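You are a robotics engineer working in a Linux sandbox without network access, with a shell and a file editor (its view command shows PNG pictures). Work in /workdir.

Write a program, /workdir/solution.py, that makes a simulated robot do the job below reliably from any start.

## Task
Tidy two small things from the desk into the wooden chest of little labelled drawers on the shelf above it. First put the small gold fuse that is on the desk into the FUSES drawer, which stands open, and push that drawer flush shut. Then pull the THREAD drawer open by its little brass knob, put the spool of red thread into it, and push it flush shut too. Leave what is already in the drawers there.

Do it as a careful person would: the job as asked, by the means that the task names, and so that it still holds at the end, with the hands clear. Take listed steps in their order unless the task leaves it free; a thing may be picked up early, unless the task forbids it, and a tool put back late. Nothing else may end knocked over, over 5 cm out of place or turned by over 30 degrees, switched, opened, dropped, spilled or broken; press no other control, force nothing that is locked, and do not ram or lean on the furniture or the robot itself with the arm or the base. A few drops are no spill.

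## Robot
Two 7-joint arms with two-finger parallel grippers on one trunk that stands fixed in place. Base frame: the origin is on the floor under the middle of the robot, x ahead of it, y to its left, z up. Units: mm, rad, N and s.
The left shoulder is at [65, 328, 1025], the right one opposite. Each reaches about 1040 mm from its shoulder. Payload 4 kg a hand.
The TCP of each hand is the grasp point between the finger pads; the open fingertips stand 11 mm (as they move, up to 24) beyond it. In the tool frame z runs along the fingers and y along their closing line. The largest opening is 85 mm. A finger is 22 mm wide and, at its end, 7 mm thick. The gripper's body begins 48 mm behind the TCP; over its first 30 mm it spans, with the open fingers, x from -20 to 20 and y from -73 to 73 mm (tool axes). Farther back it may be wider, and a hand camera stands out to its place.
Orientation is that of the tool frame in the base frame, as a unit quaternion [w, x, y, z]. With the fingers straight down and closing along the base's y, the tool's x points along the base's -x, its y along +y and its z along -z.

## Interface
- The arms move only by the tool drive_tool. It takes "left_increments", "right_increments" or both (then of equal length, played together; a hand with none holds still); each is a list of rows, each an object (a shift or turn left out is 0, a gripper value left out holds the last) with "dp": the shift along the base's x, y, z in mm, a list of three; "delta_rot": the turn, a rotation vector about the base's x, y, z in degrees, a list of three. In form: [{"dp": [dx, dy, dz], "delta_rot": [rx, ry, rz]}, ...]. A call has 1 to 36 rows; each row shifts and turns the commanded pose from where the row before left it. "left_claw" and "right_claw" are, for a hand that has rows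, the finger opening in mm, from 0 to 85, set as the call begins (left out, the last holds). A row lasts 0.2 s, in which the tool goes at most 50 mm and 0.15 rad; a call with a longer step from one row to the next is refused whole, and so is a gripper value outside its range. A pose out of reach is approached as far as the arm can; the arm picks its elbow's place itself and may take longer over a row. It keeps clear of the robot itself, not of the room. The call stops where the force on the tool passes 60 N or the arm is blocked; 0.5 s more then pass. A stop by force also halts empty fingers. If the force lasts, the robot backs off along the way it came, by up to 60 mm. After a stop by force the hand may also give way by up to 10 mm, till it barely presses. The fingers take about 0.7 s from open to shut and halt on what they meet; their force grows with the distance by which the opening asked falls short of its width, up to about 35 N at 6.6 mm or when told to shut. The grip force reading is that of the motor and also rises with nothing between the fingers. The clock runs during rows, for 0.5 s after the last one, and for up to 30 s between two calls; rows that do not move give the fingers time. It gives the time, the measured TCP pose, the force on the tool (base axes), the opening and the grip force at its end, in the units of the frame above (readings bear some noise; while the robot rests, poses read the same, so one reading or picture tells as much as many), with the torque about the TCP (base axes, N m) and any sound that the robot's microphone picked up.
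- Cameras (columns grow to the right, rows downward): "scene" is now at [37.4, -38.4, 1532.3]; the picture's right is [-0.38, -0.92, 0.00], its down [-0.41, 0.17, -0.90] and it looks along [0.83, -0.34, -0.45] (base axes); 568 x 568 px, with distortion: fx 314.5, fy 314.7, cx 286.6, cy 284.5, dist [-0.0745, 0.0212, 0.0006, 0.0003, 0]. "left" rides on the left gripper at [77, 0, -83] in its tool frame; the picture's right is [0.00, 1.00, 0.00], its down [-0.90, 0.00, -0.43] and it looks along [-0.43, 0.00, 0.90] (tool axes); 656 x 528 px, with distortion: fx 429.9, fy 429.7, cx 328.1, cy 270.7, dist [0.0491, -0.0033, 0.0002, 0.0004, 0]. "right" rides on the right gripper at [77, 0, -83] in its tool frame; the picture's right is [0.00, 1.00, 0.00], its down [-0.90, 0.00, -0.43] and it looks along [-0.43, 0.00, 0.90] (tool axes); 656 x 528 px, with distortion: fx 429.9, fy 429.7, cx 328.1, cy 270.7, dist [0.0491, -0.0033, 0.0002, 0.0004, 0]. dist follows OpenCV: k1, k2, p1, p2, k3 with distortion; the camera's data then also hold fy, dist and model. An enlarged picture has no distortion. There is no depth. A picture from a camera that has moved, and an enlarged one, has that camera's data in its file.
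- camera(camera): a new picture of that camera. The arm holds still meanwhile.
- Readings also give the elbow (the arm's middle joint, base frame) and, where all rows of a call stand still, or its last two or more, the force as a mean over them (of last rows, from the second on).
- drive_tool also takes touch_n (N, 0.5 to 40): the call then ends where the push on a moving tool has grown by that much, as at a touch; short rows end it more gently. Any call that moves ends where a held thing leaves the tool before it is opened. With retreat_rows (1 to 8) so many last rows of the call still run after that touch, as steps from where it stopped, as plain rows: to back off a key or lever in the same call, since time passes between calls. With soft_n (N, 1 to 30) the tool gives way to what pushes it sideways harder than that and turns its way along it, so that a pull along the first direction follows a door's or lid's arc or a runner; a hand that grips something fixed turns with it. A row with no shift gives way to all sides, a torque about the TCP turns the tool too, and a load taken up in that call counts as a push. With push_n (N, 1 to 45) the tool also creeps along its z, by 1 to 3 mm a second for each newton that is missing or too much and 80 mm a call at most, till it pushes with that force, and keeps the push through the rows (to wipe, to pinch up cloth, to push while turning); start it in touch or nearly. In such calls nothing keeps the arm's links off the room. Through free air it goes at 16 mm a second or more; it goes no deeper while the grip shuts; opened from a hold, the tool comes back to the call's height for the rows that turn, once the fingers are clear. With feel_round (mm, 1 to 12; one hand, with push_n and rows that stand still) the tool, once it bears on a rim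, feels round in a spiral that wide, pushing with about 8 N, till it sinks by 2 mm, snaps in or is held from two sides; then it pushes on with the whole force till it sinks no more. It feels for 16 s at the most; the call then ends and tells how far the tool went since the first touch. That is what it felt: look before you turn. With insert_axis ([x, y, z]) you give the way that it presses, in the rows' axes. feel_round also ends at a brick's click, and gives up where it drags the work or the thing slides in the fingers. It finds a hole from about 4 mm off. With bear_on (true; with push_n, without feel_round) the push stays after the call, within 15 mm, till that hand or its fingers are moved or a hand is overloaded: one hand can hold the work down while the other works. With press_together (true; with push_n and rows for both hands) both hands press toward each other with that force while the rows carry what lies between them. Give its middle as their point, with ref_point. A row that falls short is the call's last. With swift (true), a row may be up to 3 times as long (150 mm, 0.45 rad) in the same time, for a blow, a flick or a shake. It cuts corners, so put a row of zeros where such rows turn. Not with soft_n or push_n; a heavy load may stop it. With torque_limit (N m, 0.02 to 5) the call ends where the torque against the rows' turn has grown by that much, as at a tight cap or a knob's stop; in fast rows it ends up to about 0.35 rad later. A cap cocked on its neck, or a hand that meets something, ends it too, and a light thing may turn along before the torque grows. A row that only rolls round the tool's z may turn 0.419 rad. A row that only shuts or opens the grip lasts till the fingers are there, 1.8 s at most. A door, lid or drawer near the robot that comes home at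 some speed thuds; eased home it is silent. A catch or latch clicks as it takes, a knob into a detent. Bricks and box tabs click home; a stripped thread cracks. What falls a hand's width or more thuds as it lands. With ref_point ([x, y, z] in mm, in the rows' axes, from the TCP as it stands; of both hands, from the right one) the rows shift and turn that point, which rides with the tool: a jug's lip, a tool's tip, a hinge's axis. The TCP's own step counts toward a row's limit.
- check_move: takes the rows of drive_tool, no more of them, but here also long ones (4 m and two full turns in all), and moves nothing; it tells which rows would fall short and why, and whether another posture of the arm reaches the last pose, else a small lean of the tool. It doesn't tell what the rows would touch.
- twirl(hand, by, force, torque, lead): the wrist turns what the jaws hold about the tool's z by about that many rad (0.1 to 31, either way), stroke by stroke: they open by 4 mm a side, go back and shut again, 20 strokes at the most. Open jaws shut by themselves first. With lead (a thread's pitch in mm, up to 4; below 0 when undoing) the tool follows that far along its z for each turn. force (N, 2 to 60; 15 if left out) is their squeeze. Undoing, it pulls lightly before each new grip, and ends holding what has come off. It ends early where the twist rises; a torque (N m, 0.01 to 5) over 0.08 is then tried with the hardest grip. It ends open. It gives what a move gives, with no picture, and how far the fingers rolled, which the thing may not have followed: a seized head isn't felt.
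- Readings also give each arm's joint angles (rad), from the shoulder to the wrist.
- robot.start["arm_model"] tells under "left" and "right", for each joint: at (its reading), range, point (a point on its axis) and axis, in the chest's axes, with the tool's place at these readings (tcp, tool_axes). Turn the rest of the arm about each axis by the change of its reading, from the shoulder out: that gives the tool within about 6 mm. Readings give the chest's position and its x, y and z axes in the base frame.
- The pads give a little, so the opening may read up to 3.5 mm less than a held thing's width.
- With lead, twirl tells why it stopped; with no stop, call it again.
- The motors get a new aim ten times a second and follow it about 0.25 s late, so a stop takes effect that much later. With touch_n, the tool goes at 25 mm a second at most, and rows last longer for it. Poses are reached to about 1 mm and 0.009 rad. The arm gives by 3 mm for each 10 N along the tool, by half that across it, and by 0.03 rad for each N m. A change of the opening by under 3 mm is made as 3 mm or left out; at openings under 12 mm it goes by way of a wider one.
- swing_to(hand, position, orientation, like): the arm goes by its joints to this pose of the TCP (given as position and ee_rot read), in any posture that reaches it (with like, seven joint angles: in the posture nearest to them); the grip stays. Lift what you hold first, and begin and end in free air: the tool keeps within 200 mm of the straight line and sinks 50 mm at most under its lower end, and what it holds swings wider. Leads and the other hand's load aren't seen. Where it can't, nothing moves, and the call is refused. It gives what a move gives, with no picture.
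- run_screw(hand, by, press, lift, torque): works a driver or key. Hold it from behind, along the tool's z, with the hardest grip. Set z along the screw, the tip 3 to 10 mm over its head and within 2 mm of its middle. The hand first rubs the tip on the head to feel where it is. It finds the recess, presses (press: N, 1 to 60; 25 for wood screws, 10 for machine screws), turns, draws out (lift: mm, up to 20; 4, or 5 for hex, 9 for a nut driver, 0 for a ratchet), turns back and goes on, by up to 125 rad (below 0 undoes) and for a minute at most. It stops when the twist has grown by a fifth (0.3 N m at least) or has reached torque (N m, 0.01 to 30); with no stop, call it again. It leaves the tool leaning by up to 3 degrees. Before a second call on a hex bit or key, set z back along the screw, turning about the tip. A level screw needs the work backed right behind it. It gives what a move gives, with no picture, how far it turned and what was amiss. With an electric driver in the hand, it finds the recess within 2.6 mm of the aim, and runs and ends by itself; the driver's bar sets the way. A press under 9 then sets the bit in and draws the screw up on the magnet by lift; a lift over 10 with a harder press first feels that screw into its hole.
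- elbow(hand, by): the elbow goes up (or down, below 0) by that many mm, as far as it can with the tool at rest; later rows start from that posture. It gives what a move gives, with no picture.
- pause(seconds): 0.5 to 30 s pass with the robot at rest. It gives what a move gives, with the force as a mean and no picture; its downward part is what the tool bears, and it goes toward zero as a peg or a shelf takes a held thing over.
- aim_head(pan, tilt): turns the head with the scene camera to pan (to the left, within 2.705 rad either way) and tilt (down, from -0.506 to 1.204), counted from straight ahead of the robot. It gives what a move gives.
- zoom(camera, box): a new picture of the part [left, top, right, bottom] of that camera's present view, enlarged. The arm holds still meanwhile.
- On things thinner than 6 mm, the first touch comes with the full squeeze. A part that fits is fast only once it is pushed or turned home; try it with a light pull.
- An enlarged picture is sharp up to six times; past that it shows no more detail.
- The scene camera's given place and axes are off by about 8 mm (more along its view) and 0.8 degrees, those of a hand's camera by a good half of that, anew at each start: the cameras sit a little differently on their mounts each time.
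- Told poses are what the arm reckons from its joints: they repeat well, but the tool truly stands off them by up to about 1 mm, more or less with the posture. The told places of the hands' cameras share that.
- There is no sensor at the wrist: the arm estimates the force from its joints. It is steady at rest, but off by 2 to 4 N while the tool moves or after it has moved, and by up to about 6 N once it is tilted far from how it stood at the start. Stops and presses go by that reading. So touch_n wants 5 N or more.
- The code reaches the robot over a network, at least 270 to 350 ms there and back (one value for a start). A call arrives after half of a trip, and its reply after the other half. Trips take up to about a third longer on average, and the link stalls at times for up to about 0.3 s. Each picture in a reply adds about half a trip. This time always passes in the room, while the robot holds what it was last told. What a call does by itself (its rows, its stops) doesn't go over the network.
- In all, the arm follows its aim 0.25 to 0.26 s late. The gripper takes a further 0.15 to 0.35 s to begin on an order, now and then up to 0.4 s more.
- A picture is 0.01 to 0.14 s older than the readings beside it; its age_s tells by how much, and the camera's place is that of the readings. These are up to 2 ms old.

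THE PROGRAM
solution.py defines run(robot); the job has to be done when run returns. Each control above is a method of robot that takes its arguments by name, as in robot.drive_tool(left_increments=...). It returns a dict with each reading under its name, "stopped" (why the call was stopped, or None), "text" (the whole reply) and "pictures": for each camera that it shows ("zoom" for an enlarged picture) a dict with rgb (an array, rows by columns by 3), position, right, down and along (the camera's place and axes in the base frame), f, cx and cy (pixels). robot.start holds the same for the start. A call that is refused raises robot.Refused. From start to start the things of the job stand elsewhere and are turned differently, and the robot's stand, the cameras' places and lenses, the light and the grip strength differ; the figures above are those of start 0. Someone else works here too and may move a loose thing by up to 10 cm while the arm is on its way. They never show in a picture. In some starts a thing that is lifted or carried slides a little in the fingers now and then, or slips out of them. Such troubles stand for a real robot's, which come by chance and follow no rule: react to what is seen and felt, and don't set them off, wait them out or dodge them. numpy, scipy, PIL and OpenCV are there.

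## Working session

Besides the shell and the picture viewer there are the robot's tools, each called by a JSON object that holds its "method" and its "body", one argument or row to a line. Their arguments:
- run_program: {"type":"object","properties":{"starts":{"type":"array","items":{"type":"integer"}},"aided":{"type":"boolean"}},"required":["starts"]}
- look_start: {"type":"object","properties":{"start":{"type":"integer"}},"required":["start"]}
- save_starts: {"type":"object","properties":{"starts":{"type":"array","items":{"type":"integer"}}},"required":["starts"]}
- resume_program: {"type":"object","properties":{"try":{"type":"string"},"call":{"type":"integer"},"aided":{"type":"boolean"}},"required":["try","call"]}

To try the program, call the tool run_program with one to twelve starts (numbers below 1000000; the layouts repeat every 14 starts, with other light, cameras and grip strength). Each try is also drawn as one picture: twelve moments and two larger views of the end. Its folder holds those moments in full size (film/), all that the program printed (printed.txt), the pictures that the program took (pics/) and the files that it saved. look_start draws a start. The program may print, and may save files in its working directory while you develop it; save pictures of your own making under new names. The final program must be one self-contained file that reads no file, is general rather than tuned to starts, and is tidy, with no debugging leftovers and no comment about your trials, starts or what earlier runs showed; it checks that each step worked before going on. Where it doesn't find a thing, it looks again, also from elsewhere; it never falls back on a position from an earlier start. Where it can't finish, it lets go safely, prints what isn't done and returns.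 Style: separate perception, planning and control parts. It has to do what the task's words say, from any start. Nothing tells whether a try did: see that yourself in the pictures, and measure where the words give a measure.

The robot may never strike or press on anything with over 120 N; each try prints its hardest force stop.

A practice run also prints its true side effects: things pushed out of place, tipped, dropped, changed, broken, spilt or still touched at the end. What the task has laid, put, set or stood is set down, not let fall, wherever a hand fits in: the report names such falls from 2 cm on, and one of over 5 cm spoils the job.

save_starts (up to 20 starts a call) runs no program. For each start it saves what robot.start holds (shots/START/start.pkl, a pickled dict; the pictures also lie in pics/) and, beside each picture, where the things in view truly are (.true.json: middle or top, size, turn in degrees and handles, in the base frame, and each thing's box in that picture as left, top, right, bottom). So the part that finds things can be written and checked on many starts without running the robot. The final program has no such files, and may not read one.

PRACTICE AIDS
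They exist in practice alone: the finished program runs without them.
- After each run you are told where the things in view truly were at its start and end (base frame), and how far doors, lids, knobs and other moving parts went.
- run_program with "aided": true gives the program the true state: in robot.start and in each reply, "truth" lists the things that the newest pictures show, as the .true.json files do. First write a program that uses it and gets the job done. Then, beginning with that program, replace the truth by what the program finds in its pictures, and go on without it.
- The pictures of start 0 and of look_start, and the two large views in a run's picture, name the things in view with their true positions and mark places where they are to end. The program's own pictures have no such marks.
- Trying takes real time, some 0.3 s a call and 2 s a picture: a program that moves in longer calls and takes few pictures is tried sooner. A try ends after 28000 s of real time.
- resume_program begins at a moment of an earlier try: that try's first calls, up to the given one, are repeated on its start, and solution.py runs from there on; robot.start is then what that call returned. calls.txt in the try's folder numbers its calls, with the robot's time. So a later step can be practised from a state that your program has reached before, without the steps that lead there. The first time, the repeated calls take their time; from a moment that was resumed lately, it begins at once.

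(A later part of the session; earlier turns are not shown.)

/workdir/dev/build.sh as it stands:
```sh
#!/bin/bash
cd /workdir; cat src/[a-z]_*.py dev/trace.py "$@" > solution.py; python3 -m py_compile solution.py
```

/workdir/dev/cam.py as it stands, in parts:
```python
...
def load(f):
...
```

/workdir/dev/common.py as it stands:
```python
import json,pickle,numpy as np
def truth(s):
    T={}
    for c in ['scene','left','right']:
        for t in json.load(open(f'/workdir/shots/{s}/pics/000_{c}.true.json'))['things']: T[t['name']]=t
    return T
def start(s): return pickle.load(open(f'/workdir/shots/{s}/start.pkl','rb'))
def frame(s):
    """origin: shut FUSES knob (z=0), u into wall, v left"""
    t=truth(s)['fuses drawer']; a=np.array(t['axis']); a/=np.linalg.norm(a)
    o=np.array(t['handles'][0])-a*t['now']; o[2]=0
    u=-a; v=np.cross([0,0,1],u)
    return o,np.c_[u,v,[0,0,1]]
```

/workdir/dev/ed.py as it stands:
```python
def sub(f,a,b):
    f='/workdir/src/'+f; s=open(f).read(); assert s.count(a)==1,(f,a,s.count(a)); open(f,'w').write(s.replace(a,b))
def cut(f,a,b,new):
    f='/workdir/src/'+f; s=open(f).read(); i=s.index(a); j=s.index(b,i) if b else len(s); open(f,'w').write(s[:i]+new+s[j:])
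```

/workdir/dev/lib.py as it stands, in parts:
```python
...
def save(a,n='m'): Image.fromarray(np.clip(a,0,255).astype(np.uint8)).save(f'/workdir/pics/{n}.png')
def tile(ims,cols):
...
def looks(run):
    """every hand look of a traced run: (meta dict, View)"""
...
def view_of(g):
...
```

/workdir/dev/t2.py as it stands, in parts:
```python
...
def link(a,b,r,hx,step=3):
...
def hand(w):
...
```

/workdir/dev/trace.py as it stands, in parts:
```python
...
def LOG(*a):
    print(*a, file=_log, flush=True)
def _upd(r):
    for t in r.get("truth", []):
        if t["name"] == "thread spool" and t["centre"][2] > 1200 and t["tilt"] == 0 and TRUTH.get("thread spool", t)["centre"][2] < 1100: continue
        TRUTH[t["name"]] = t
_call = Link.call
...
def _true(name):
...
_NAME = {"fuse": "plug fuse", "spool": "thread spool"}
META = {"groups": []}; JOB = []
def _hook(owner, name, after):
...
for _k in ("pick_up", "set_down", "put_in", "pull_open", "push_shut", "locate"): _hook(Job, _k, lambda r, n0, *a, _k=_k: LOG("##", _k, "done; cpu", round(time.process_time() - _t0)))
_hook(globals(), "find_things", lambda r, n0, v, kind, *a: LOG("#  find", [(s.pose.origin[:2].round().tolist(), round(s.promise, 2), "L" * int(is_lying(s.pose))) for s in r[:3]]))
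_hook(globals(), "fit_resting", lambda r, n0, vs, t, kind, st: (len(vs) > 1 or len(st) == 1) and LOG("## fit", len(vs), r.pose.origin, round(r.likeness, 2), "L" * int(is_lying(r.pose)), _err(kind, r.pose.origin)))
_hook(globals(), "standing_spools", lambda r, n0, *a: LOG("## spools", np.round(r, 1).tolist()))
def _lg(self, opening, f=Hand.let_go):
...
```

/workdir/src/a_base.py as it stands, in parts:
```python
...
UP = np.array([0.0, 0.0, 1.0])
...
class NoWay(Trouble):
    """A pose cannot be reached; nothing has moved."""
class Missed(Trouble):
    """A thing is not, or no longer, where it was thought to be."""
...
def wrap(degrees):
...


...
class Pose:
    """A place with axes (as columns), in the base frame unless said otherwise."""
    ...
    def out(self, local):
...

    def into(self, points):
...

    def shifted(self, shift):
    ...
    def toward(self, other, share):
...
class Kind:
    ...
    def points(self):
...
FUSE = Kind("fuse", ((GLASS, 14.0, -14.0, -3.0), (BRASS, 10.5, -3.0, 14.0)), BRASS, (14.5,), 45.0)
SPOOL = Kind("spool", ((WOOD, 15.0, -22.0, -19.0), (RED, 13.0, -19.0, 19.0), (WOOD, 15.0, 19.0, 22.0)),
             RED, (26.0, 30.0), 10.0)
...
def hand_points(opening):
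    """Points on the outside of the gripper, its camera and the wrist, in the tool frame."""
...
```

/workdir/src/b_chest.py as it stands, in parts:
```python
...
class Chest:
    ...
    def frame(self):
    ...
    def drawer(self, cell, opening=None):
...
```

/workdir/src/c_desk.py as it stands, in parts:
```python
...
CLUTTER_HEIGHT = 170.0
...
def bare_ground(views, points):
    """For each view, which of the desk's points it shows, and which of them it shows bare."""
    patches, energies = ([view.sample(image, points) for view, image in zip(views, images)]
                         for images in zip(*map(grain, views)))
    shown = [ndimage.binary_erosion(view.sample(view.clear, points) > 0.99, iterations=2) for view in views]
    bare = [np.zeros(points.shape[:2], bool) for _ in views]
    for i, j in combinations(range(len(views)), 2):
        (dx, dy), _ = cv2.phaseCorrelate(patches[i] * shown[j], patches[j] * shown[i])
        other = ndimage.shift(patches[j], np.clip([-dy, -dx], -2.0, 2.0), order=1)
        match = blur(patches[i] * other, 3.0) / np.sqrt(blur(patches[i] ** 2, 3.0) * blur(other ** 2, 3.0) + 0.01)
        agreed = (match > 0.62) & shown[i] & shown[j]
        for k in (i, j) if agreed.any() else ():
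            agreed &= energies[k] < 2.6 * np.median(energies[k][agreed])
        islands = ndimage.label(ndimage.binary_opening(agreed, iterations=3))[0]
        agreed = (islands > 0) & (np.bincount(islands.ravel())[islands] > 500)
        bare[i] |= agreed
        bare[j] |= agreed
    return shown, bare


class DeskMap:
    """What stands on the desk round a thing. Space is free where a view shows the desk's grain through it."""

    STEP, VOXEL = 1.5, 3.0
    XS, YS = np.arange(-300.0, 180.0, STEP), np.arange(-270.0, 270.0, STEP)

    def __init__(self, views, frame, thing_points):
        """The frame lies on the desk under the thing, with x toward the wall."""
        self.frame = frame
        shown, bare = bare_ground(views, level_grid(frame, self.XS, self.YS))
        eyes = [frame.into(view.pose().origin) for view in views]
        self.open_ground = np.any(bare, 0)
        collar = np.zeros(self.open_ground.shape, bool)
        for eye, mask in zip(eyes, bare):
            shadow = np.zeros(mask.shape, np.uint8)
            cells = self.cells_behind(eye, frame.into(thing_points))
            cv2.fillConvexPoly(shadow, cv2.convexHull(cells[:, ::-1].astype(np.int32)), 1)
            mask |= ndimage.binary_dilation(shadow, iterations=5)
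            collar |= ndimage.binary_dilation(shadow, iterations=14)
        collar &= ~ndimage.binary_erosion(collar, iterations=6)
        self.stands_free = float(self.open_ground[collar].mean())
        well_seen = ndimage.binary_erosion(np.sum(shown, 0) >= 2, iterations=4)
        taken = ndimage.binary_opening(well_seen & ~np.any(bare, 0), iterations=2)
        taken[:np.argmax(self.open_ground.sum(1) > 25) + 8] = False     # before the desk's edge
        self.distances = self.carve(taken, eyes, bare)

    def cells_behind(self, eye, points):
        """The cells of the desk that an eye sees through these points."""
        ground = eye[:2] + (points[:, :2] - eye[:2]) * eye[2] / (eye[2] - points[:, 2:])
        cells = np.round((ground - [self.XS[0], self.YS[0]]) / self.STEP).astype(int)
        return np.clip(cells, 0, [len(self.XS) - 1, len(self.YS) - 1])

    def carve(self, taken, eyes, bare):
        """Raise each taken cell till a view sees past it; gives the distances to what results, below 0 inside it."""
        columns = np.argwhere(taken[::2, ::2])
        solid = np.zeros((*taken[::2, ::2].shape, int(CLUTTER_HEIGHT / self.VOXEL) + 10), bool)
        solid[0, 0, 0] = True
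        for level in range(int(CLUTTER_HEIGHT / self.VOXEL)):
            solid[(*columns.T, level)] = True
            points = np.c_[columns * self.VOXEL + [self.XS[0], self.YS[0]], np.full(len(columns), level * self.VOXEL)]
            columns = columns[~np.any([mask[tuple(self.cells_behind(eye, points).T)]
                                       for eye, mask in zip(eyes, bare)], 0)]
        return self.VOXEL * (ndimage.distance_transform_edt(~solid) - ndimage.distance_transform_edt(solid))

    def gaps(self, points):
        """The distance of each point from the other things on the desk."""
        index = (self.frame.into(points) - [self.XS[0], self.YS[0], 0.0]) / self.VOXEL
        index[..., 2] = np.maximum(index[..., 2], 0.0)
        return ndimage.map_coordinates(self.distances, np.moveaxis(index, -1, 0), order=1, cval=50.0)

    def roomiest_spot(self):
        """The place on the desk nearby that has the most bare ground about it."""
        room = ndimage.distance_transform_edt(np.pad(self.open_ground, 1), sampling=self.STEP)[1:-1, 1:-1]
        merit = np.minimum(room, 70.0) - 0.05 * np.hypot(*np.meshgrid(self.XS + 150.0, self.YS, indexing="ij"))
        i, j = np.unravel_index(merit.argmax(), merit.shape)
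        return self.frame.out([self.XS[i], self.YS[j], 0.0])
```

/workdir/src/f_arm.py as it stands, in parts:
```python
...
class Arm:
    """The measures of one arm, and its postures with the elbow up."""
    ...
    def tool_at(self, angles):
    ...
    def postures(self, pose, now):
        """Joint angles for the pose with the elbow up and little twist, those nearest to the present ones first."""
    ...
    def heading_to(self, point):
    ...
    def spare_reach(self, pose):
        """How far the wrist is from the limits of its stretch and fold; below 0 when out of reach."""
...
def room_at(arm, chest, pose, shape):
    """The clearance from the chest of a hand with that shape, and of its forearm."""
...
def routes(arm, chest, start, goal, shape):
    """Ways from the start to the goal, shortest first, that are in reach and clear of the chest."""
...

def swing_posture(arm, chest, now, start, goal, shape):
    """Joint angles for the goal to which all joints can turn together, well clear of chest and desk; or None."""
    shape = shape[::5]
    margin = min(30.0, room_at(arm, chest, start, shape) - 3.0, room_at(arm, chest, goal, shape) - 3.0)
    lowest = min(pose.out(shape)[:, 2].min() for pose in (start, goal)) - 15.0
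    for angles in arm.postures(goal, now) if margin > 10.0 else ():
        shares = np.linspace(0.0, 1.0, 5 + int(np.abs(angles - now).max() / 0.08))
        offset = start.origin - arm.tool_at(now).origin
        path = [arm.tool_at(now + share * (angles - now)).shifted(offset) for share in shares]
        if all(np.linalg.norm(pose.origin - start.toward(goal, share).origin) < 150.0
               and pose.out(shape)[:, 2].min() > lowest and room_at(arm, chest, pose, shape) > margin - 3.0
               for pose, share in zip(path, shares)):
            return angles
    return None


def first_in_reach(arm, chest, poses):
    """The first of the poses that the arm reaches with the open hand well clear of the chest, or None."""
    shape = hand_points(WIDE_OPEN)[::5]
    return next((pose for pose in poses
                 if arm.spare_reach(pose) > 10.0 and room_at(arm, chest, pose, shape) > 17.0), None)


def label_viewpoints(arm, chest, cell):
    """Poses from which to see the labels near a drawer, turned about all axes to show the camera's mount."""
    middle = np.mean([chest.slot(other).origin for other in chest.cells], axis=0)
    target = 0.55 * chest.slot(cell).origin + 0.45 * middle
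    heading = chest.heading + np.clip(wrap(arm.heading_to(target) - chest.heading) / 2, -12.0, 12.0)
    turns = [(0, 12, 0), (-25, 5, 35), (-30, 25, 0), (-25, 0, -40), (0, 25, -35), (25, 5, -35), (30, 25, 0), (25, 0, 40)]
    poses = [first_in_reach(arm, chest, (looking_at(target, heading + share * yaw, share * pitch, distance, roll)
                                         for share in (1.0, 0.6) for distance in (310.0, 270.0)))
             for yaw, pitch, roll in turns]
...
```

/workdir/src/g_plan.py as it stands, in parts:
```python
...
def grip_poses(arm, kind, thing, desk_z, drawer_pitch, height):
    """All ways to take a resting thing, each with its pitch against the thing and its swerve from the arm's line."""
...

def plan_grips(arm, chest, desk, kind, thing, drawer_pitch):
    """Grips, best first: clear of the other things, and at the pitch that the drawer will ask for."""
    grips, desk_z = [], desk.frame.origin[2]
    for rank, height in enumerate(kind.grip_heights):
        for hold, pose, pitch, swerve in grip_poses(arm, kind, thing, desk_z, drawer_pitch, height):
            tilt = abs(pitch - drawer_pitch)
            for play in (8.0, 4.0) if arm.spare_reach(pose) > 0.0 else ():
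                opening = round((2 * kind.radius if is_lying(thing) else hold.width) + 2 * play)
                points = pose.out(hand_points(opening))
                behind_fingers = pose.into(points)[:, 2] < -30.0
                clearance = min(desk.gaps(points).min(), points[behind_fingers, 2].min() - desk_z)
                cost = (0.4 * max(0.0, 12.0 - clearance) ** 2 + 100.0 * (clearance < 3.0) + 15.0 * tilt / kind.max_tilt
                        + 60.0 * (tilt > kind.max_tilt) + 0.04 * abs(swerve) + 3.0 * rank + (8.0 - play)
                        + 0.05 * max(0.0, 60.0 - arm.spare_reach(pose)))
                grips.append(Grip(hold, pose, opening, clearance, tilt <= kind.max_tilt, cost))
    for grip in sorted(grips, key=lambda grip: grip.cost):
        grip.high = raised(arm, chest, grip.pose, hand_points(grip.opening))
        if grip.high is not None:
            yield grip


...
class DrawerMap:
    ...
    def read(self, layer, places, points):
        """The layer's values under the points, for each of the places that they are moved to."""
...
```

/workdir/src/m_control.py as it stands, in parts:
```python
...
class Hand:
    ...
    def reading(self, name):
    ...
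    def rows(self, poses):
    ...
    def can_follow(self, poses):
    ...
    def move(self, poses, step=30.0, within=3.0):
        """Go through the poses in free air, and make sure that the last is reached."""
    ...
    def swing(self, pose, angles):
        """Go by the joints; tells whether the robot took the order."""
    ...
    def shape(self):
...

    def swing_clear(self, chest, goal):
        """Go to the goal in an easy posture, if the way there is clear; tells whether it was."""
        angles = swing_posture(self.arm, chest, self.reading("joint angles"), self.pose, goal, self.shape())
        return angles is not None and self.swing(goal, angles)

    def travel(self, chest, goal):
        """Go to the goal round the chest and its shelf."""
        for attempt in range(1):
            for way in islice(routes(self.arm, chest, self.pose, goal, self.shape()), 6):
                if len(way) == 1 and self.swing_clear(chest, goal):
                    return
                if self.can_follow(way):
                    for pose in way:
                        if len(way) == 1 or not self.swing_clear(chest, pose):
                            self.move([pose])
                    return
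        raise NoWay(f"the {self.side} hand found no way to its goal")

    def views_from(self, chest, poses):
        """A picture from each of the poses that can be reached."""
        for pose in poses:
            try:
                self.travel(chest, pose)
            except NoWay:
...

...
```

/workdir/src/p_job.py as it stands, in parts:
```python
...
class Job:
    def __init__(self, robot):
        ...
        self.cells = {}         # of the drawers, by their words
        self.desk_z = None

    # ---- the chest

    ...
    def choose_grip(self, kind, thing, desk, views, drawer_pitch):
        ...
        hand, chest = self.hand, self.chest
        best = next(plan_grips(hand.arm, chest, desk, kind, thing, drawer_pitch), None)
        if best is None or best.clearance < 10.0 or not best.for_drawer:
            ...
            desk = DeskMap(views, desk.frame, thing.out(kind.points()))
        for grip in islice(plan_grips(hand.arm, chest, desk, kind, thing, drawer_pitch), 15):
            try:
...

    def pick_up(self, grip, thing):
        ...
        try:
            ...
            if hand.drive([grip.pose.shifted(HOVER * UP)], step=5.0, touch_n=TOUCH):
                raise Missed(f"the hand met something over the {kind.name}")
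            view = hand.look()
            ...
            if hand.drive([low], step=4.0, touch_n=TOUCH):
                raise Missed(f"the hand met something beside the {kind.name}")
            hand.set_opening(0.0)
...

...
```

```bash
cd /workdir && cat > dev/tr.sh <<'E'
#!/bin/bash
# compact trace: tr.sh run from to
sed -E 's/array\(//g; s/np.float64//g; s/ elz [0-9]+//; s/, /,/g; s/ +/ /g' /workdir/runs/$1/trace.txt | grep -v " camera " | sed -n "$2,$3p" | cut -c1-${4:-190}
E
chmod +x dev/tr.sh; dev/tr.sh 011_start8 28 52; echo; grep -h " swing " runs/011_start17/trace.txt | sed -E 's/.*(dq .*)/\1/' | tr '\n' ';' | sed 's/dq //g; s/off //g; s/dt //g'; echo; grep -E "^##|heard|REFUSED|check_move" runs/011_start17/trace.txt | grep -v done | cut -c1-160
```

```text
## survey fuse [881.3 243. 750. ] z 760.25 ('free',1.0,(1.0),'err',[ 0.1,-0.2, 0.2]))
## locate done; cpu 6
37 swing l 0 t 104.8 [798.7,72.9,977.2] F [2.9,3.0,0.2] op 85.1 q [0.6,0.9,0.0,0.8,0.6,1.0,-1.2] dq 0.53 off 0.02 dt 4.6
39 swing l 0 t 107.2 [782.4,-37.7,962.9] F [3.9,0.6,-0.1] op 85.1 q [0.7,1.1,0.0,0.8,0.9,1.0,-1.5] dq 0.28 off 0.00 dt 2.4
42 drive l 13 t 111.5 [567.2,257.6,960.5] F [2.8,-0.4,-2.1] op 85.1 q [-0.0,0.3,-0.3,2.4,2.7,0.6,-2.8] 
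45 drive l 12 t 115.9 [823.1,506.5,968.9] F [2.2,4.6,-3.1] op 85.1 q [-0.7,1.3,-0.7,0.5,2.7,-1.2,-1.6] 
47 swing l 0 t 119.3 [816.5,417.1,977.3] F [1.2,0.0,-3.4] op 85.1 q [-0.3,0.8,0.0,1.0,2.4,-0.9,-1.9] dq 0.80 off 0.02 dt 3.4
50 drive l 7 t 123.3 [870.5,242.8,990.5] F [1.3,2.8,0.9] op 85.1 q [0.2,1.0,0.4,0.5,2.6,-1.2,-2.7] 
## grip fuse head -18 pitch 61 / 21.0 op 29 clear 4.5 cost 41 True
52 drive l 1 {'left_claw': 29.0} t 125.4 [870.4,242.9,990.9] F [1.1,0.2,-0.7] op 29.1 q [0.2,1.0,0.4,0.6,2.6,-1.2,-2.7] 
53 drive l 27 {'touch_n': 7.0} t 131.6 [870.4,243.4,855.9] F [1.3,2.8,0.4] op 29.1 q [0.2,1.1,0.4,0.8,2.5,-0.8,-2.6] 
## fit 1 [871.9 242. 774.2] 0.92 [-0.1 0. 0.2]
55 drive l 1 t 133.1 [869.6,242.2,856.2] F [0.2,2.9,-1.2] op 29.1 q [0.2,1.1,0.4,0.8,2.5,-0.8,-2.6] 
56 drive l 14 {'touch_n': 7.0} t 135.0 [870.4,240.5,846.6] F [2.4,-1.8,0.5] op 28.8 q [0.2,1.1,0.4,0.8,2.5,-0.8,-2.6] stopped in row 5 (left hand): the force on the tool changed by as much a
57 drive l 10 t 137.7 [870.0,242.0,991.4] F [1.0,2.9,0.0] op 29.1 q [0.2,1.0,0.5,0.5,2.6,-1.2,-2.7] 
## pick_up raised Missed the hand met something beside the fuse
58 drive l 1 {'left_claw': 85.0} t 139.5 [869.9,242.2,991.4] F [1.6,2.8,-0.6] op 85.1 q [0.2,1.0,0.5,0.5,2.6,-1.2,-2.7] 
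60 drive l 7 t 143.1 [674.1,209.1,988.0] F [1.5,4.7,-1.3] op 85.1 q [0.8,0.5,0.6,2.0,2.3,0.1,-2.7] 
63 drive l 4 t 145.8 [700.9,312.4,989.2] F [3.3,2.1,-2.3] op 85.1 q [-0.5,0.5,-0.5,1.8,2.8,-0.0,-2.5] 
65 swing l 0 t 156.7 [819.1,295.6,977.1] F [3.8,1.9,-2.9] op 85.1 q [-0.0,0.7,-0.0,1.3,-0.3,0.5,0.4] dq 3.10 off 0.01 dt 10.9
67 swing l 0 t 161.6 [783.6,185.1,977.0] F [1.7,2.6,-1.2] op 85.1 q [0.3,0.7,0.0,1.3,0.5,0.5,-0.8] dq 1.18 off 0.04 dt 4.9
# find [([873.0,242.0],np.float32(0.88),''),([873.0,242.0],np.float32(0.88),''),([735.0,343.0],np.float32(0.01),'L')]
# find [([872.0,242.0],np.float32(0.9),''),([872.0,242.0],np.float32(0.9),''),([804.0,347.0],np.float32(0.15),'')]
## fit 4 [872.2 242.1 774.8] 0.89 [0.2 0.1 0.8]
## survey fuse [872.1 241.8 760.2] z 760.75 ('free',1.0,(1.0),'err',[0.2,0.1,0.8]))

2.74 0.29 9.5;2.58 0.29 9.2;1.44 0.07 7.8;0.96 0.02 4.4;0.96 0.03 4.3;0.30 0.00 2.5;0.76 0.06 3.8;1.17 0.12 5.0;0.97 0.14 4.4;1.25 0.01 5.2;1.26 0.03 6.0;0.62 0.10 3.5;0.97 0.08 5.4;1.70 0.02 7.2;0.64 0.03 3.2;0.39 0.05 2.7;0.59 0.04 3.2;2.04 0.11 9.5;1.35 0.14 6.8;0.42 0.15 2.3;0.93 0.03 3.8;0.88 0.01 4.3;1.84 0.07 6.3;0.97 0.09 3.7;0.57 0.11 3.3;0.82 0.08 5.0;0.58 0.10 3.4;0.76 0.01 3.6;2.02 0.25 7.5;1.28 0.03 8.3;1.98 0.12 5.9;1.35 0.24 5.6;
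## cal right [ 0.3 -0.1  0.3] -0.03 [-3.05, 7.07, -6.23, -0.48, 0.02, -0.01]
## opening FUSES 110.0 110.0
## spools []
## fit 4 [ 691.4 -507.   773.8] 0.84  [ 0.4 -0.  -0.2]
## survey fuse [ 701.1 -506.5  750. ] z 759.75 ('free', 0.79, np.float64(1.0), 'err', array([ 0.4, -0. , -0.2]))
## grip fuse head 74 pitch 45 / 45.0 op 37 clear 46.5 cost 0 True
## fit 1 [ 690.5 -506.7  773.8] 0.87  [-0.5  0.3 -0.2]
## release fuse at [ 51.9  -8.1 -14.3] fall 21.7 pitch 45 yaw 6
## opening FUSES -0.1 -0.0
## opening THREAD -0.1 0.0
## opening THREAD 108.8 108.8
## spools [[36.6, 11.9], [90.5, -12.0]]
## fit 4 [ 310.5 -754.9  782.2] 0.86  [0.5 0.1 0.2]
## survey spool [ 310.6 -755.7  759.8] z 760.25 ('free', 1.0, np.float64(1.0), 'err', array([0.5, 0.1, 0.2]))
## grip spool head -5 pitch 30 / 30.0 op 46 clear 27.5 cost 2 True
## fit 1 [ 310.1 -755.2  782.2] 0.89  [ 0.1 -0.2  0.2]
## release spool at [ 53.6 -20.1   6.5] fall 34.5 pitch 30 yaw 54
130 drive r 35 {'touch_n': 12.0} t 318.0 [239.1, -873.5, 1260.9] F [-1.3, 4.2, 0.4] op 0.0 q [1.0, -0.7, 1.3, 2.1, -1.0, -1.5, 1.3] elz 1363 stopped in row 33 (
## opening THREAD -0.1 -0.0
```

```bash
cd /workdir/dev && python3 - <<'E'
from ed import *
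f='c_desk.py'
cut(f,'        well_seen = ndimage','    def cells_behind','''        on_desk = (np.arange(len(self.XS)) > np.argmax(self.open_ground.sum(1) > 25) + 8)[:, None]
        self.heights = self.carve(eyes, bare, [mask & on_desk for mask in shown])
        solid = np.arange(0.0, CLUTTER_HEIGHT + 30.0, self.VOXEL) < self.heights[..., None]
        solid[0, 0, 0] = True
        self.distances = self.VOXEL * (ndimage.distance_transform_edt(~solid) - ndimage.distance_transform_edt(solid))

''')
cut(f,'    def carve(','    def gaps','''    def carve(self, eyes, bare, shown):
        """The heights of what rises from the desk and is seen by the views, but seen through by none."""
        heights, corner = np.arange(0.0, CLUTTER_HEIGHT, self.VOXEL), np.array([self.XS[0], self.YS[0]])
        size = np.array([len(self.YS), len(self.XS)]) * self.STEP // self.VOXEL

        def behind(eye, mask, height):
            scale = eye[2] / (eye[2] - height)
            shift = (1.0 - scale) * (eye[:2] - corner) / self.STEP
            return cv2.warpAffine(np.uint8(mask), np.c_[np.eye(2) * scale * self.VOXEL / self.STEP, shift[::-1]],
                                  size.astype(int), flags=cv2.INTER_NEAREST | cv2.WARP_INVERSE_MAP)

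        free, seen = (np.dstack([sum(behind(eye, mask, height) for eye, mask in zip(eyes, masks)) for height in heights])
                      for masks in (bare, [ndimage.binary_erosion(mask, iterations=4) for mask in shown]))
        bodies = ndimage.label(ndimage.binary_opening((seen >= 2) & (free == 0), np.ones((2, 2, 1))))[0]
        solid = (bodies > 0) & np.isin(bodies, bodies[..., 0])
        return (solid * (heights + self.VOXEL)).max(2)

''')
E
cat > t11.py <<'E'
from lib import *
def hmap(D):
    H=D.heights; im=cv2.applyColorMap(np.uint8(np.clip(H*1.5,0,255)),cv2.COLORMAP_JET)[...,::-1].copy(); im[H==0]=40
    im=cv2.resize(im,None,fx=2,fy=2,interpolation=cv2.INTER_NEAREST); cv2.circle(im,(180,200),10,(255,255,255),1); return im[::-1,::-1]
if __name__=='__main__':
  ims=[]
  for r,K,side,dp,k in (('011_start8',FUSE,'left',21.,0),('010_start21',SPOOL,'right',30.,4)):
    G=[g for g in looks(r) if 'survey' in g['by'] or 'choose_grip' in g['by']][k:k+9]; vs=[view_of(g) for g in G]; c=G[-1]['chest']
    C=np.array(G[-1]['truth']['plug fuse' if K is FUSE else 'thread spool']['centre']); a=Arm(common.start(0),side)
    for n in (4,9):
        D=DeskMap(vs[:n],Pose(np.r_[C[:2],760],c.frame.axes),K.points()+C); ims.append(hmap(D))
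    ims+=[cv2.resize(vs[j].rgb,(360,290),interpolation=cv2.INTER_AREA) for j in (5,7)]
    if K is FUSE:
        g=[g for g in looks(r) if 'pick_up' in g['by']][0]; print('at contact',D.gaps(g['tool'].shifted(-10*UP).out(hand_points(29))).min())
    print(r,'natural',round(wrap(a.heading_to(C)-c.heading))); rows={}
    for hold,pose,pitch,sw in grip_poses(a,K,Pose(C,np.eye(3)),760,dp,K.grip_heights[0]):
        if sw%12==0: rows.setdefault(pitch,[]).append('%3d'%min(D.gaps(pose.out(hand_points(round(hold.width+8)))).min(),99) if a.spare_reach(pose)>0 else '  .')
    for p,v in sorted(rows.items()): print(int(p),''.join(v))
  save(tile(ims,4))
E
python3 t11.py
```

```text
at contact 2.3133832368870944
011_start8 natural -6
21   .  .  .  .  .-84-71-55-45-27-11-15-33-36-49-54  .  .  .  .  .
25   .  .  .  .  .-85-69-54-43-27-11-15-32-31-47-54  .  .  .  .  .
29   .  .  .  .  .-81-68-55-41-26-11-15-30-28-45-53  .  .  .  .  .
34   .  .  .  .  .-75-67-54-37-26-12-15-24-26-42-51  .  .  .  .  .
43   .  .  .  .  .-65-61-43-29-25-12-15-12-21-32-43  .  .  .  .  .
52   .  .  .  .  .  .-54-34-17-18-12-13 -9-17-25  .  .  .  .  .  .
61   .  .  .  .  .  .-42-28-10 -7-10 -7 -1 -5-19  .  .  .  .  .  .
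70   .  .  .  .  .  .  .  . -9 -4 -7 -3  3  .  .  .  .  .  .  .  .
79   .  .  .  .  .  .  .  .  .  .  .  .  .  .  .  .  .  .  .  .  .
88   .  .  .  .  .  .  .  .  .  .  .  .  .  .  .  .  .  .  .  .  .
010_start21 natural 19
30   .  .-56-39-27-21 -7  4 -8-13-17-25-22-29-50-67-69-68-61  .  .
34   .  .-54-36-20-16 -6  0 -8-13-15-22-19-25-47-62-64-63-57  .  .
38   .-48-49-33-15-11 -4 -3 -9-13-14-19-17-25-45-56-60-60-54-37  .
43   .-41-41-28 -7 -3  1 -5-10-13-14-15-15-25-43-45-54-54-49-33  .
52 -23-23-24-21 -2  9  0 -7-10-12-14-12-16-25-31-33-44-43-42-28-25
61  -7 -6 -7 -5  6  3 -5 -8-11-11 -9-14-18-24-21-23-35-36-36-26-17
70  -8-10 -9-12 -5 -4 -6 -8 -9 -6-12-15-18-19-15-17-28-28-28-21 -8
79 -13-19-18-18 -9 -6 -7 -8 -6 -9-14-15-18-11 -9-11-21-20-20-14 -7
88 -20-30-29-27-16 -7 -7 -6 -7-16-15-15-13 -5 -4 -6-11 -9-11 -8 -7
```

View /workdir/pics/m.png

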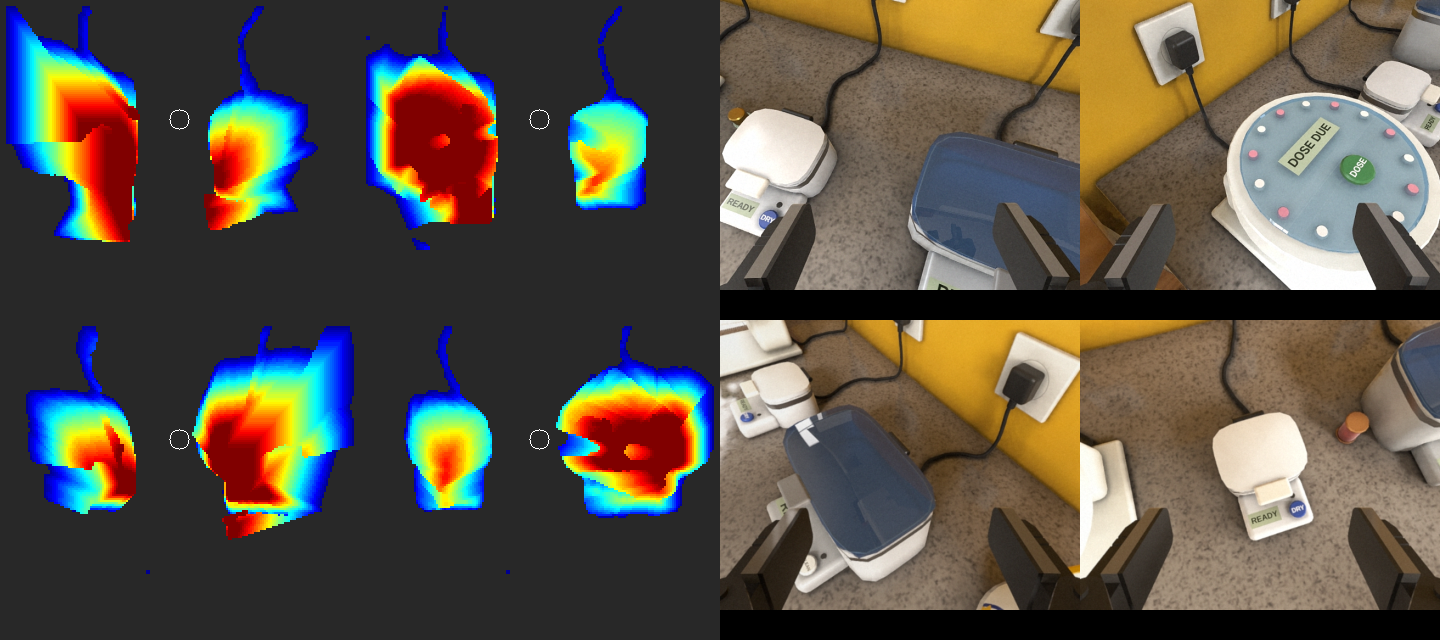

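```bash
cd /workdir/dev && python3 - <<'E'
from ed import *
f='c_desk.py'
cut(f,'        collar = np.zeros(self.open','        on_desk =','''        self.stands_free = 0.0
        for eye, mask in zip(eyes, bare):
            shadow = np.zeros(mask.shape, np.uint8)
            cells = self.cells_behind(eye, frame.into(thing_points))
            cv2.fillConvexPoly(shadow, cv2.convexHull(cells[:, ::-1].astype(np.int32)), 1)
            distance = self.STEP * ndimage.distance_transform_edt(shadow == 0)
            free = mask[(distance > 9.0) & (distance < 18.0)].mean()
            self.stands_free = max(self.stands_free, free)
            mask |= distance < (8.0 if free > 0.55 else 0.0)
''')
sub(f,'''        solid = np.arange(0.0, CL''','''        own = np.zeros(self.heights.shape, bool)
        own[tuple(np.round(self.index(thing_points)[:, :2]).astype(int).T)] = True
        self.heights[ndimage.distance_transform_edt(~ndimage.binary_fill_holes(own), self.VOXEL) < 10.0] = 0.0
        solid = np.arange(0.0, CL''')
cut(f,'    def gaps','    def roomiest','''    def index(self, points):
        return (self.frame.into(points) - [self.XS[0], self.YS[0], 0.0]) / self.VOXEL

    def gaps(self, points):
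        """The distance of each point from the other things on the desk; below 0 inside them."""
        index = np.maximum(self.index(points), [-np.inf, -np.inf, 0.0])
        return ndimage.map_coordinates(self.distances, index.T, order=1, cval=50.0)

''')
E
python3 t11.py; python3 -c "
from lib import *
g=list(looks('011_start8'))[-1]
for k,t in g['truth'].items():
    if any(w in k for w in ('dispenser','dryer','cleaner','dose')) and 'cord' not in k and 'plug' not in k: print(k,t['centre'],t.get('size'))
"
```

```text
at contact -13.258963697271552
011_start8 natural -6
21   .  .  .  .  .-85-74-55-45-27-11-15-33-51-50-54  .  .  .  .  .
25   .  .  .  .  .-86-72-55-43-27-11-15-32-47-48-54  .  .  .  .  .
29   .  .  .  .  .-86-70-56-41-26-11-15-31-42-45-54  .  .  .  .  .
34   .  .  .  .  .-84-68-54-37-26-12-16-31-36-42-52  .  .  .  .  .
43   .  .  .  .  .-78-62-45-33-25-12-16-29-25-32-48  .  .  .  .  .
52   .  .  .  .  .  .-55-34-27-21-12-15-18-17-25  .  .  .  .  .  .
61   .  .  .  .  .  .-45-28-18-17-10-11-10 -7-20  .  .  .  .  .  .
70   .  .  .  .  .  .  .  . -9-14 -9 -4 -4  .  .  .  .  .  .  .  .
79   .  .  .  .  .  .  .  .  .  .  .  .  .  .  .  .  .  .  .  .  .
88   .  .  .  .  .  .  .  .  .  .  .  .  .  .  .  .  .  .  .  .  .
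010_start21 natural 19
30   .  .-56-39-27-21 -7 -3 -9-19-28-38-50-63-61-77-81-80-63  .  .
34   .  .-54-36-20-16 -6 -4-10-20-29-38-49-61-60-75-79-79-60  .  .
38   .-48-49-33-15-11 -4 -4-12-20-30-39-49-58-58-72-77-76-56-55  .
43   .-41-41-28 -7 -3 -4 -5-13-22-30-39-49-52-52-67-72-73-53-51  .
52 -23-23-24-21 -2 -3 -6 -9-16-23-30-40-47-41-40-58-62-63-47-42-46
61  -7 -6 -7 -5 -3 -4 -7-12-17-23-31-38-33-29-37-53-55-55-42-30-37
70 -16-16-15-12 -5 -6-11-16-21-24-29-29-25-22-36-46-45-46-35-21-25
79 -33-33-33-21 -9-10-15-20-23-24-27-23-18-19-31-32-32-32-26-14-18
88 -45-45-43-28-16-15-20-25-24-24-23-18-13-12-20-18-19-19-13 -8-12
hearing aid dryer dry key [763.0, 116.0, 791.0] None
hearing aid dryer lid [835.0, 140.0, 821.0] None
dose key [810.0, 401.0, 903.0] None
hearing aid dryer [813.0, 140.0, 787.0] [104.0, 138.0, 55.0]
pill dispenser [830.0, 401.0, 830.0] [184.0, 200.0, 140.0]
ultrasonic cleaner lid [848.0, -130.0, 862.0] None
ultrasonic cleaner [823.0, -130.0, 807.0] [196.0, 169.0, 95.0]
ultrasonic cleaner clean key [758.0, -176.0, 793.0] None
```

View /workdir/pics/m.png

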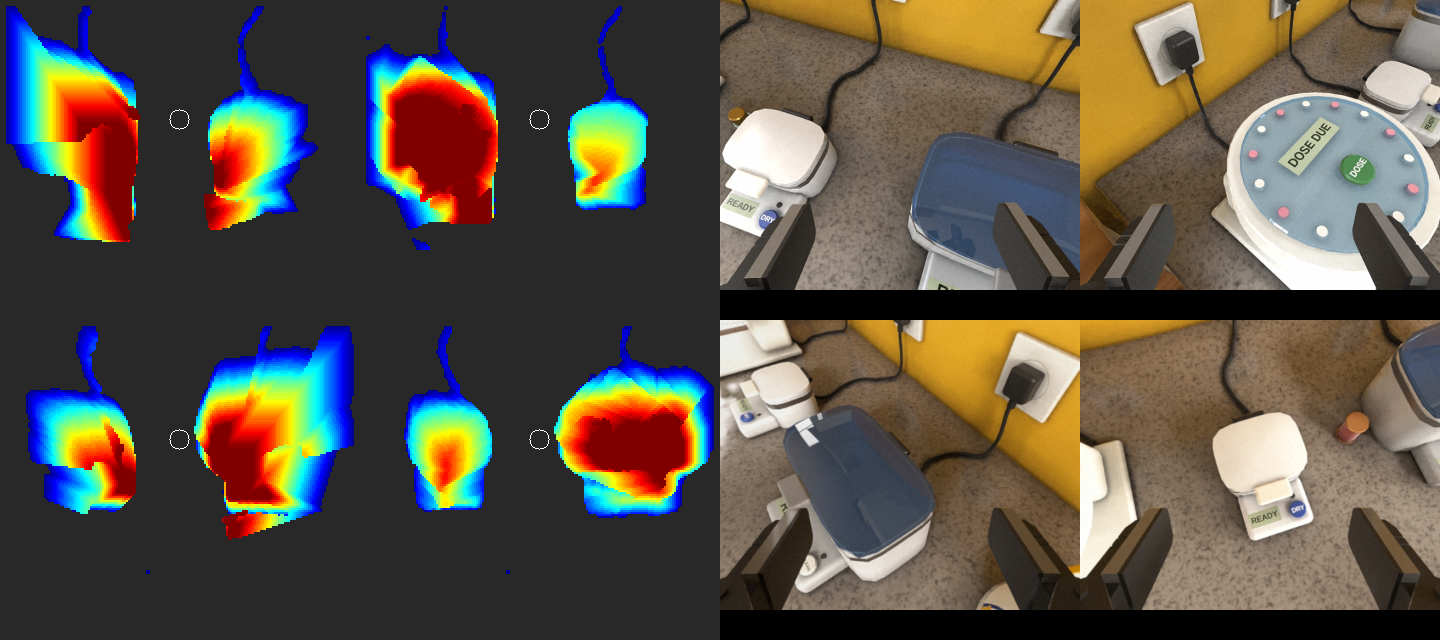

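```bash
cd /workdir/dev && python3 - <<'E'
from ed import *
f='c_desk.py'
sub(f,'''        self.distances = self.VOXEL * (ndimage.distance_transform_edt(~solid) - ndimage.distance_transform_edt(solid))
''','''        self.distances = self.VOXEL * (ndimage.distance_transform_edt(~solid)
                                       - ndimage.distance_transform_edt(solid, self.DEPTH_WEIGHTS))
''')
sub(f,'''    STEP, VOXEL = 1.5, 3.0
''','''    STEP, VOXEL = 1.5, 3.0
    DEPTH_WEIGHTS = (1.0, 1.0, 0.4)     # the tops of things are carved less closely than their sides
''')
sub(f,'''        agreed = (islands > 0) & (np.bincount(islands.ravel())[islands] > 500)
''','''        agreed = ndimage.binary_dilation((islands > 0) & (np.bincount(islands.ravel())[islands] > 500), iterations=2)
''')
f='f_arm.py'
cut(f,'def swing_posture','def first_in_reach','''def swing_posture(arm, chest, now, start, goal, shape):
    """Joint angles for the goal to which all joints can turn together, well clear of chest and desk; or None."""
    margin = min(30.0, room_at(arm, chest, start, shape) - 3.0, room_at(arm, chest, goal, shape) - 3.0)
    lowest = min(pose.out(shape)[:, 2].min() for pose in (start, goal)) - 20.0
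    for angles in arm.postures(goal, now) if margin > 10.0 else ():
        shares = np.linspace(0.0, 1.0, 5 + int(np.abs(angles - now).max() / 0.08))
        offset = start.origin - arm.tool_at(now).origin
        path = [arm.tool_at(now + share * (angles - now)).shifted(offset) for share in shares]
        if all(np.linalg.norm(pose.origin - start.toward(goal, share).origin) < 150.0
               and pose.out(shape)[:, 2].min() > lowest and room_at(arm, chest, pose, shape) > margin - 3.0
               for pose, share in zip(path, shares)):
            return angles
    return None


def plan_swings(arm, chest, now, start, goal, shape):
    """Poses, each with its joint angles, by which to swing to the goal in as few parts as are clear; or None."""
    for parts in (1, 2, 4):
        swings = [(start, now)]
        for share in np.arange(1, parts + 1) / parts:
            pose, angles = swings[-1]
            angles = swing_posture(arm, chest, angles, pose, start.toward(goal, share), shape[::5])
            if angles is None:
                break
            swings.append((start.toward(goal, share), angles))
        else:
            return swings[1:]
    return None


''')
f='m_control.py'
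cut(f,'    def swing_clear(','    def views_from','''    def swing_clear(self, chest, goal):
        """Go to the goal in easy postures, if the way there is clear; tells whether it was."""
        swings = plan_swings(self.arm, chest, self.reading("joint angles"), self.pose, goal, self.shape())
        return swings is not None and all(self.swing(pose, angles) for pose, angles in swings)

    def travel(self, chest, goal):
        """Go to the goal round the chest and its shelf: by the joints, or else in straight lines."""
        for attempt in range(4):
            for pose in next(islice(routes(self.arm, chest, self.pose, goal, self.shape()), attempt, None), ()):
                if not self.swing_clear(chest, pose):
                    if not self.can_follow([pose]):
                        break
                    self.move([pose])
                if pose is goal:
                    return
        raise NoWay(f"the {self.side} hand found no way to its goal")

''')
f='g_plan.py'
sub(f,'''def plan_grips(arm, chest, desk, kind, thing, drawer_pitch):
    """Grips, best first: clear of the other things, and at the pitch that the drawer will ask for."""''','''def plan_grips(arm, chest, desk, kind, thing, drawer_pitch, failed):
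    """Grips, best first: clear of the other things, unlike those that failed, and at the pitch for the drawer."""''')
sub(f,'''            tilt = abs(pitch - drawer_pitch)
''','''            tilt = abs(pitch - drawer_pitch)
            doubt = sum(np.exp(-(shift / 40.0) ** 2 - (angle / 0.3) ** 2) for shift, angle in map(pose.distance, failed))
''')
sub(f,'''(0.4 * max(0.0, 12.0 - clearance) ** 2 + 100.0 * (clearance < 3.0) + 15.0''','''(0.4 * max(0.0, 14.0 - clearance) ** 2 + 300.0 * doubt + 15.0''')
f='p_job.py'
sub(f,'''        best = next(plan_grips(hand.arm, chest, desk, kind, thing, drawer_pitch), None)''','''        best = next(plan_grips(hand.arm, chest, desk, kind, thing, drawer_pitch, self.blocked), None)''')
sub(f,'''islice(plan_grips(hand.arm, chest, desk, kind, thing, drawer_pitch), 15)''','''islice(plan_grips(hand.arm, chest, desk, kind, thing, drawer_pitch, self.blocked), 15)''')
sub(f,'''        self.desk_z = None
''','''        self.desk_z = None
        self.blocked = []       # poses of grips that the hand could not get down to
''')
sub(f,'''                raise Missed(f"the hand met something over the {kind.name}")''','''                self.blocked.append(grip.pose)
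                raise Missed(f"the hand met something over the {kind.name}")''')
sub(f,'''                raise Missed(f"the hand met something beside the {kind.name}")''','''                self.blocked.append(grip.pose)
                raise Missed(f"the hand met something beside the {kind.name}")''')
s=open('trace.py').read()
s=s.replace('''    if job:
        META''','''    if job:
        if self.hold and _true(_NAME[self.hold.kind.name]) is not None:
            t = TRUTH[_NAME[self.hold.kind.name]]; LOG("## held off", np.array(t["centre"]) - self.pose.out(self.hold.pose.origin), "tilt", t.get("tilt"), "op", self.opening)
        META''')
s=s.replace('''        if t["name"] == "thread spool" and t["centre"][2] > 1200 and t["tilt"] == 0 and TRUTH.get("thread spool", t)["centre"][2] < 1100: continue
''','')
s=s.replace('round(s.promise, 2)','round(float(s.promise), 2)').replace('''_hook(globals(), "standing_spools"''','''_hook(Job, "look_inside", lambda r, n0, job, word: LOG("## inside", word, [(t["name"][:6], job.chest.drawer(job.cells[word]).into(t["centre"]).round().tolist(), t.get("tilt")) for t in job.link.readings.get("truth", []) + LAST if ("spool" in t["name"] or t["name"] == "plug fuse") and t["centre"][2] > 1200][-3:]))
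_hook(globals(), "standing_spools"''').replace('def _upd(r):\n','LAST = []\ndef _upd(r):\n    if r.get("truth"): LAST[:] = r["truth"]\n').replace('job.link.readings.get("truth", []) + LAST','LAST')
open('trace.py','w').write(s)
E
cd ..; dev/build.sh; python3 -c "
import json;print(sorted(set(t['name'] for f in __import__('glob').glob('runs/010_start14/pics/*.true.json') for t in json.load(open(f))['things']))[:80])"; cd dev; python3 -c "
from lib import *
g=list(looks('010_start14'))[-2]; print([(k,t['centre']) for k,t in g['truth'].items() if 'spool' in k or 'fuse' in k or 'thread' in k])"
```

```text
[]Traceback (most recent call last):
  File "<string>", line 3, in <module>
    g=list(looks('010_start14'))[-2]; print([(k,t['centre']) for k,t in g['truth'].items() if 'spool' in k or 'fuse' in k or 'thread' in k])
                                                ~^^^^^^^^^^
KeyError: 'centre'
```

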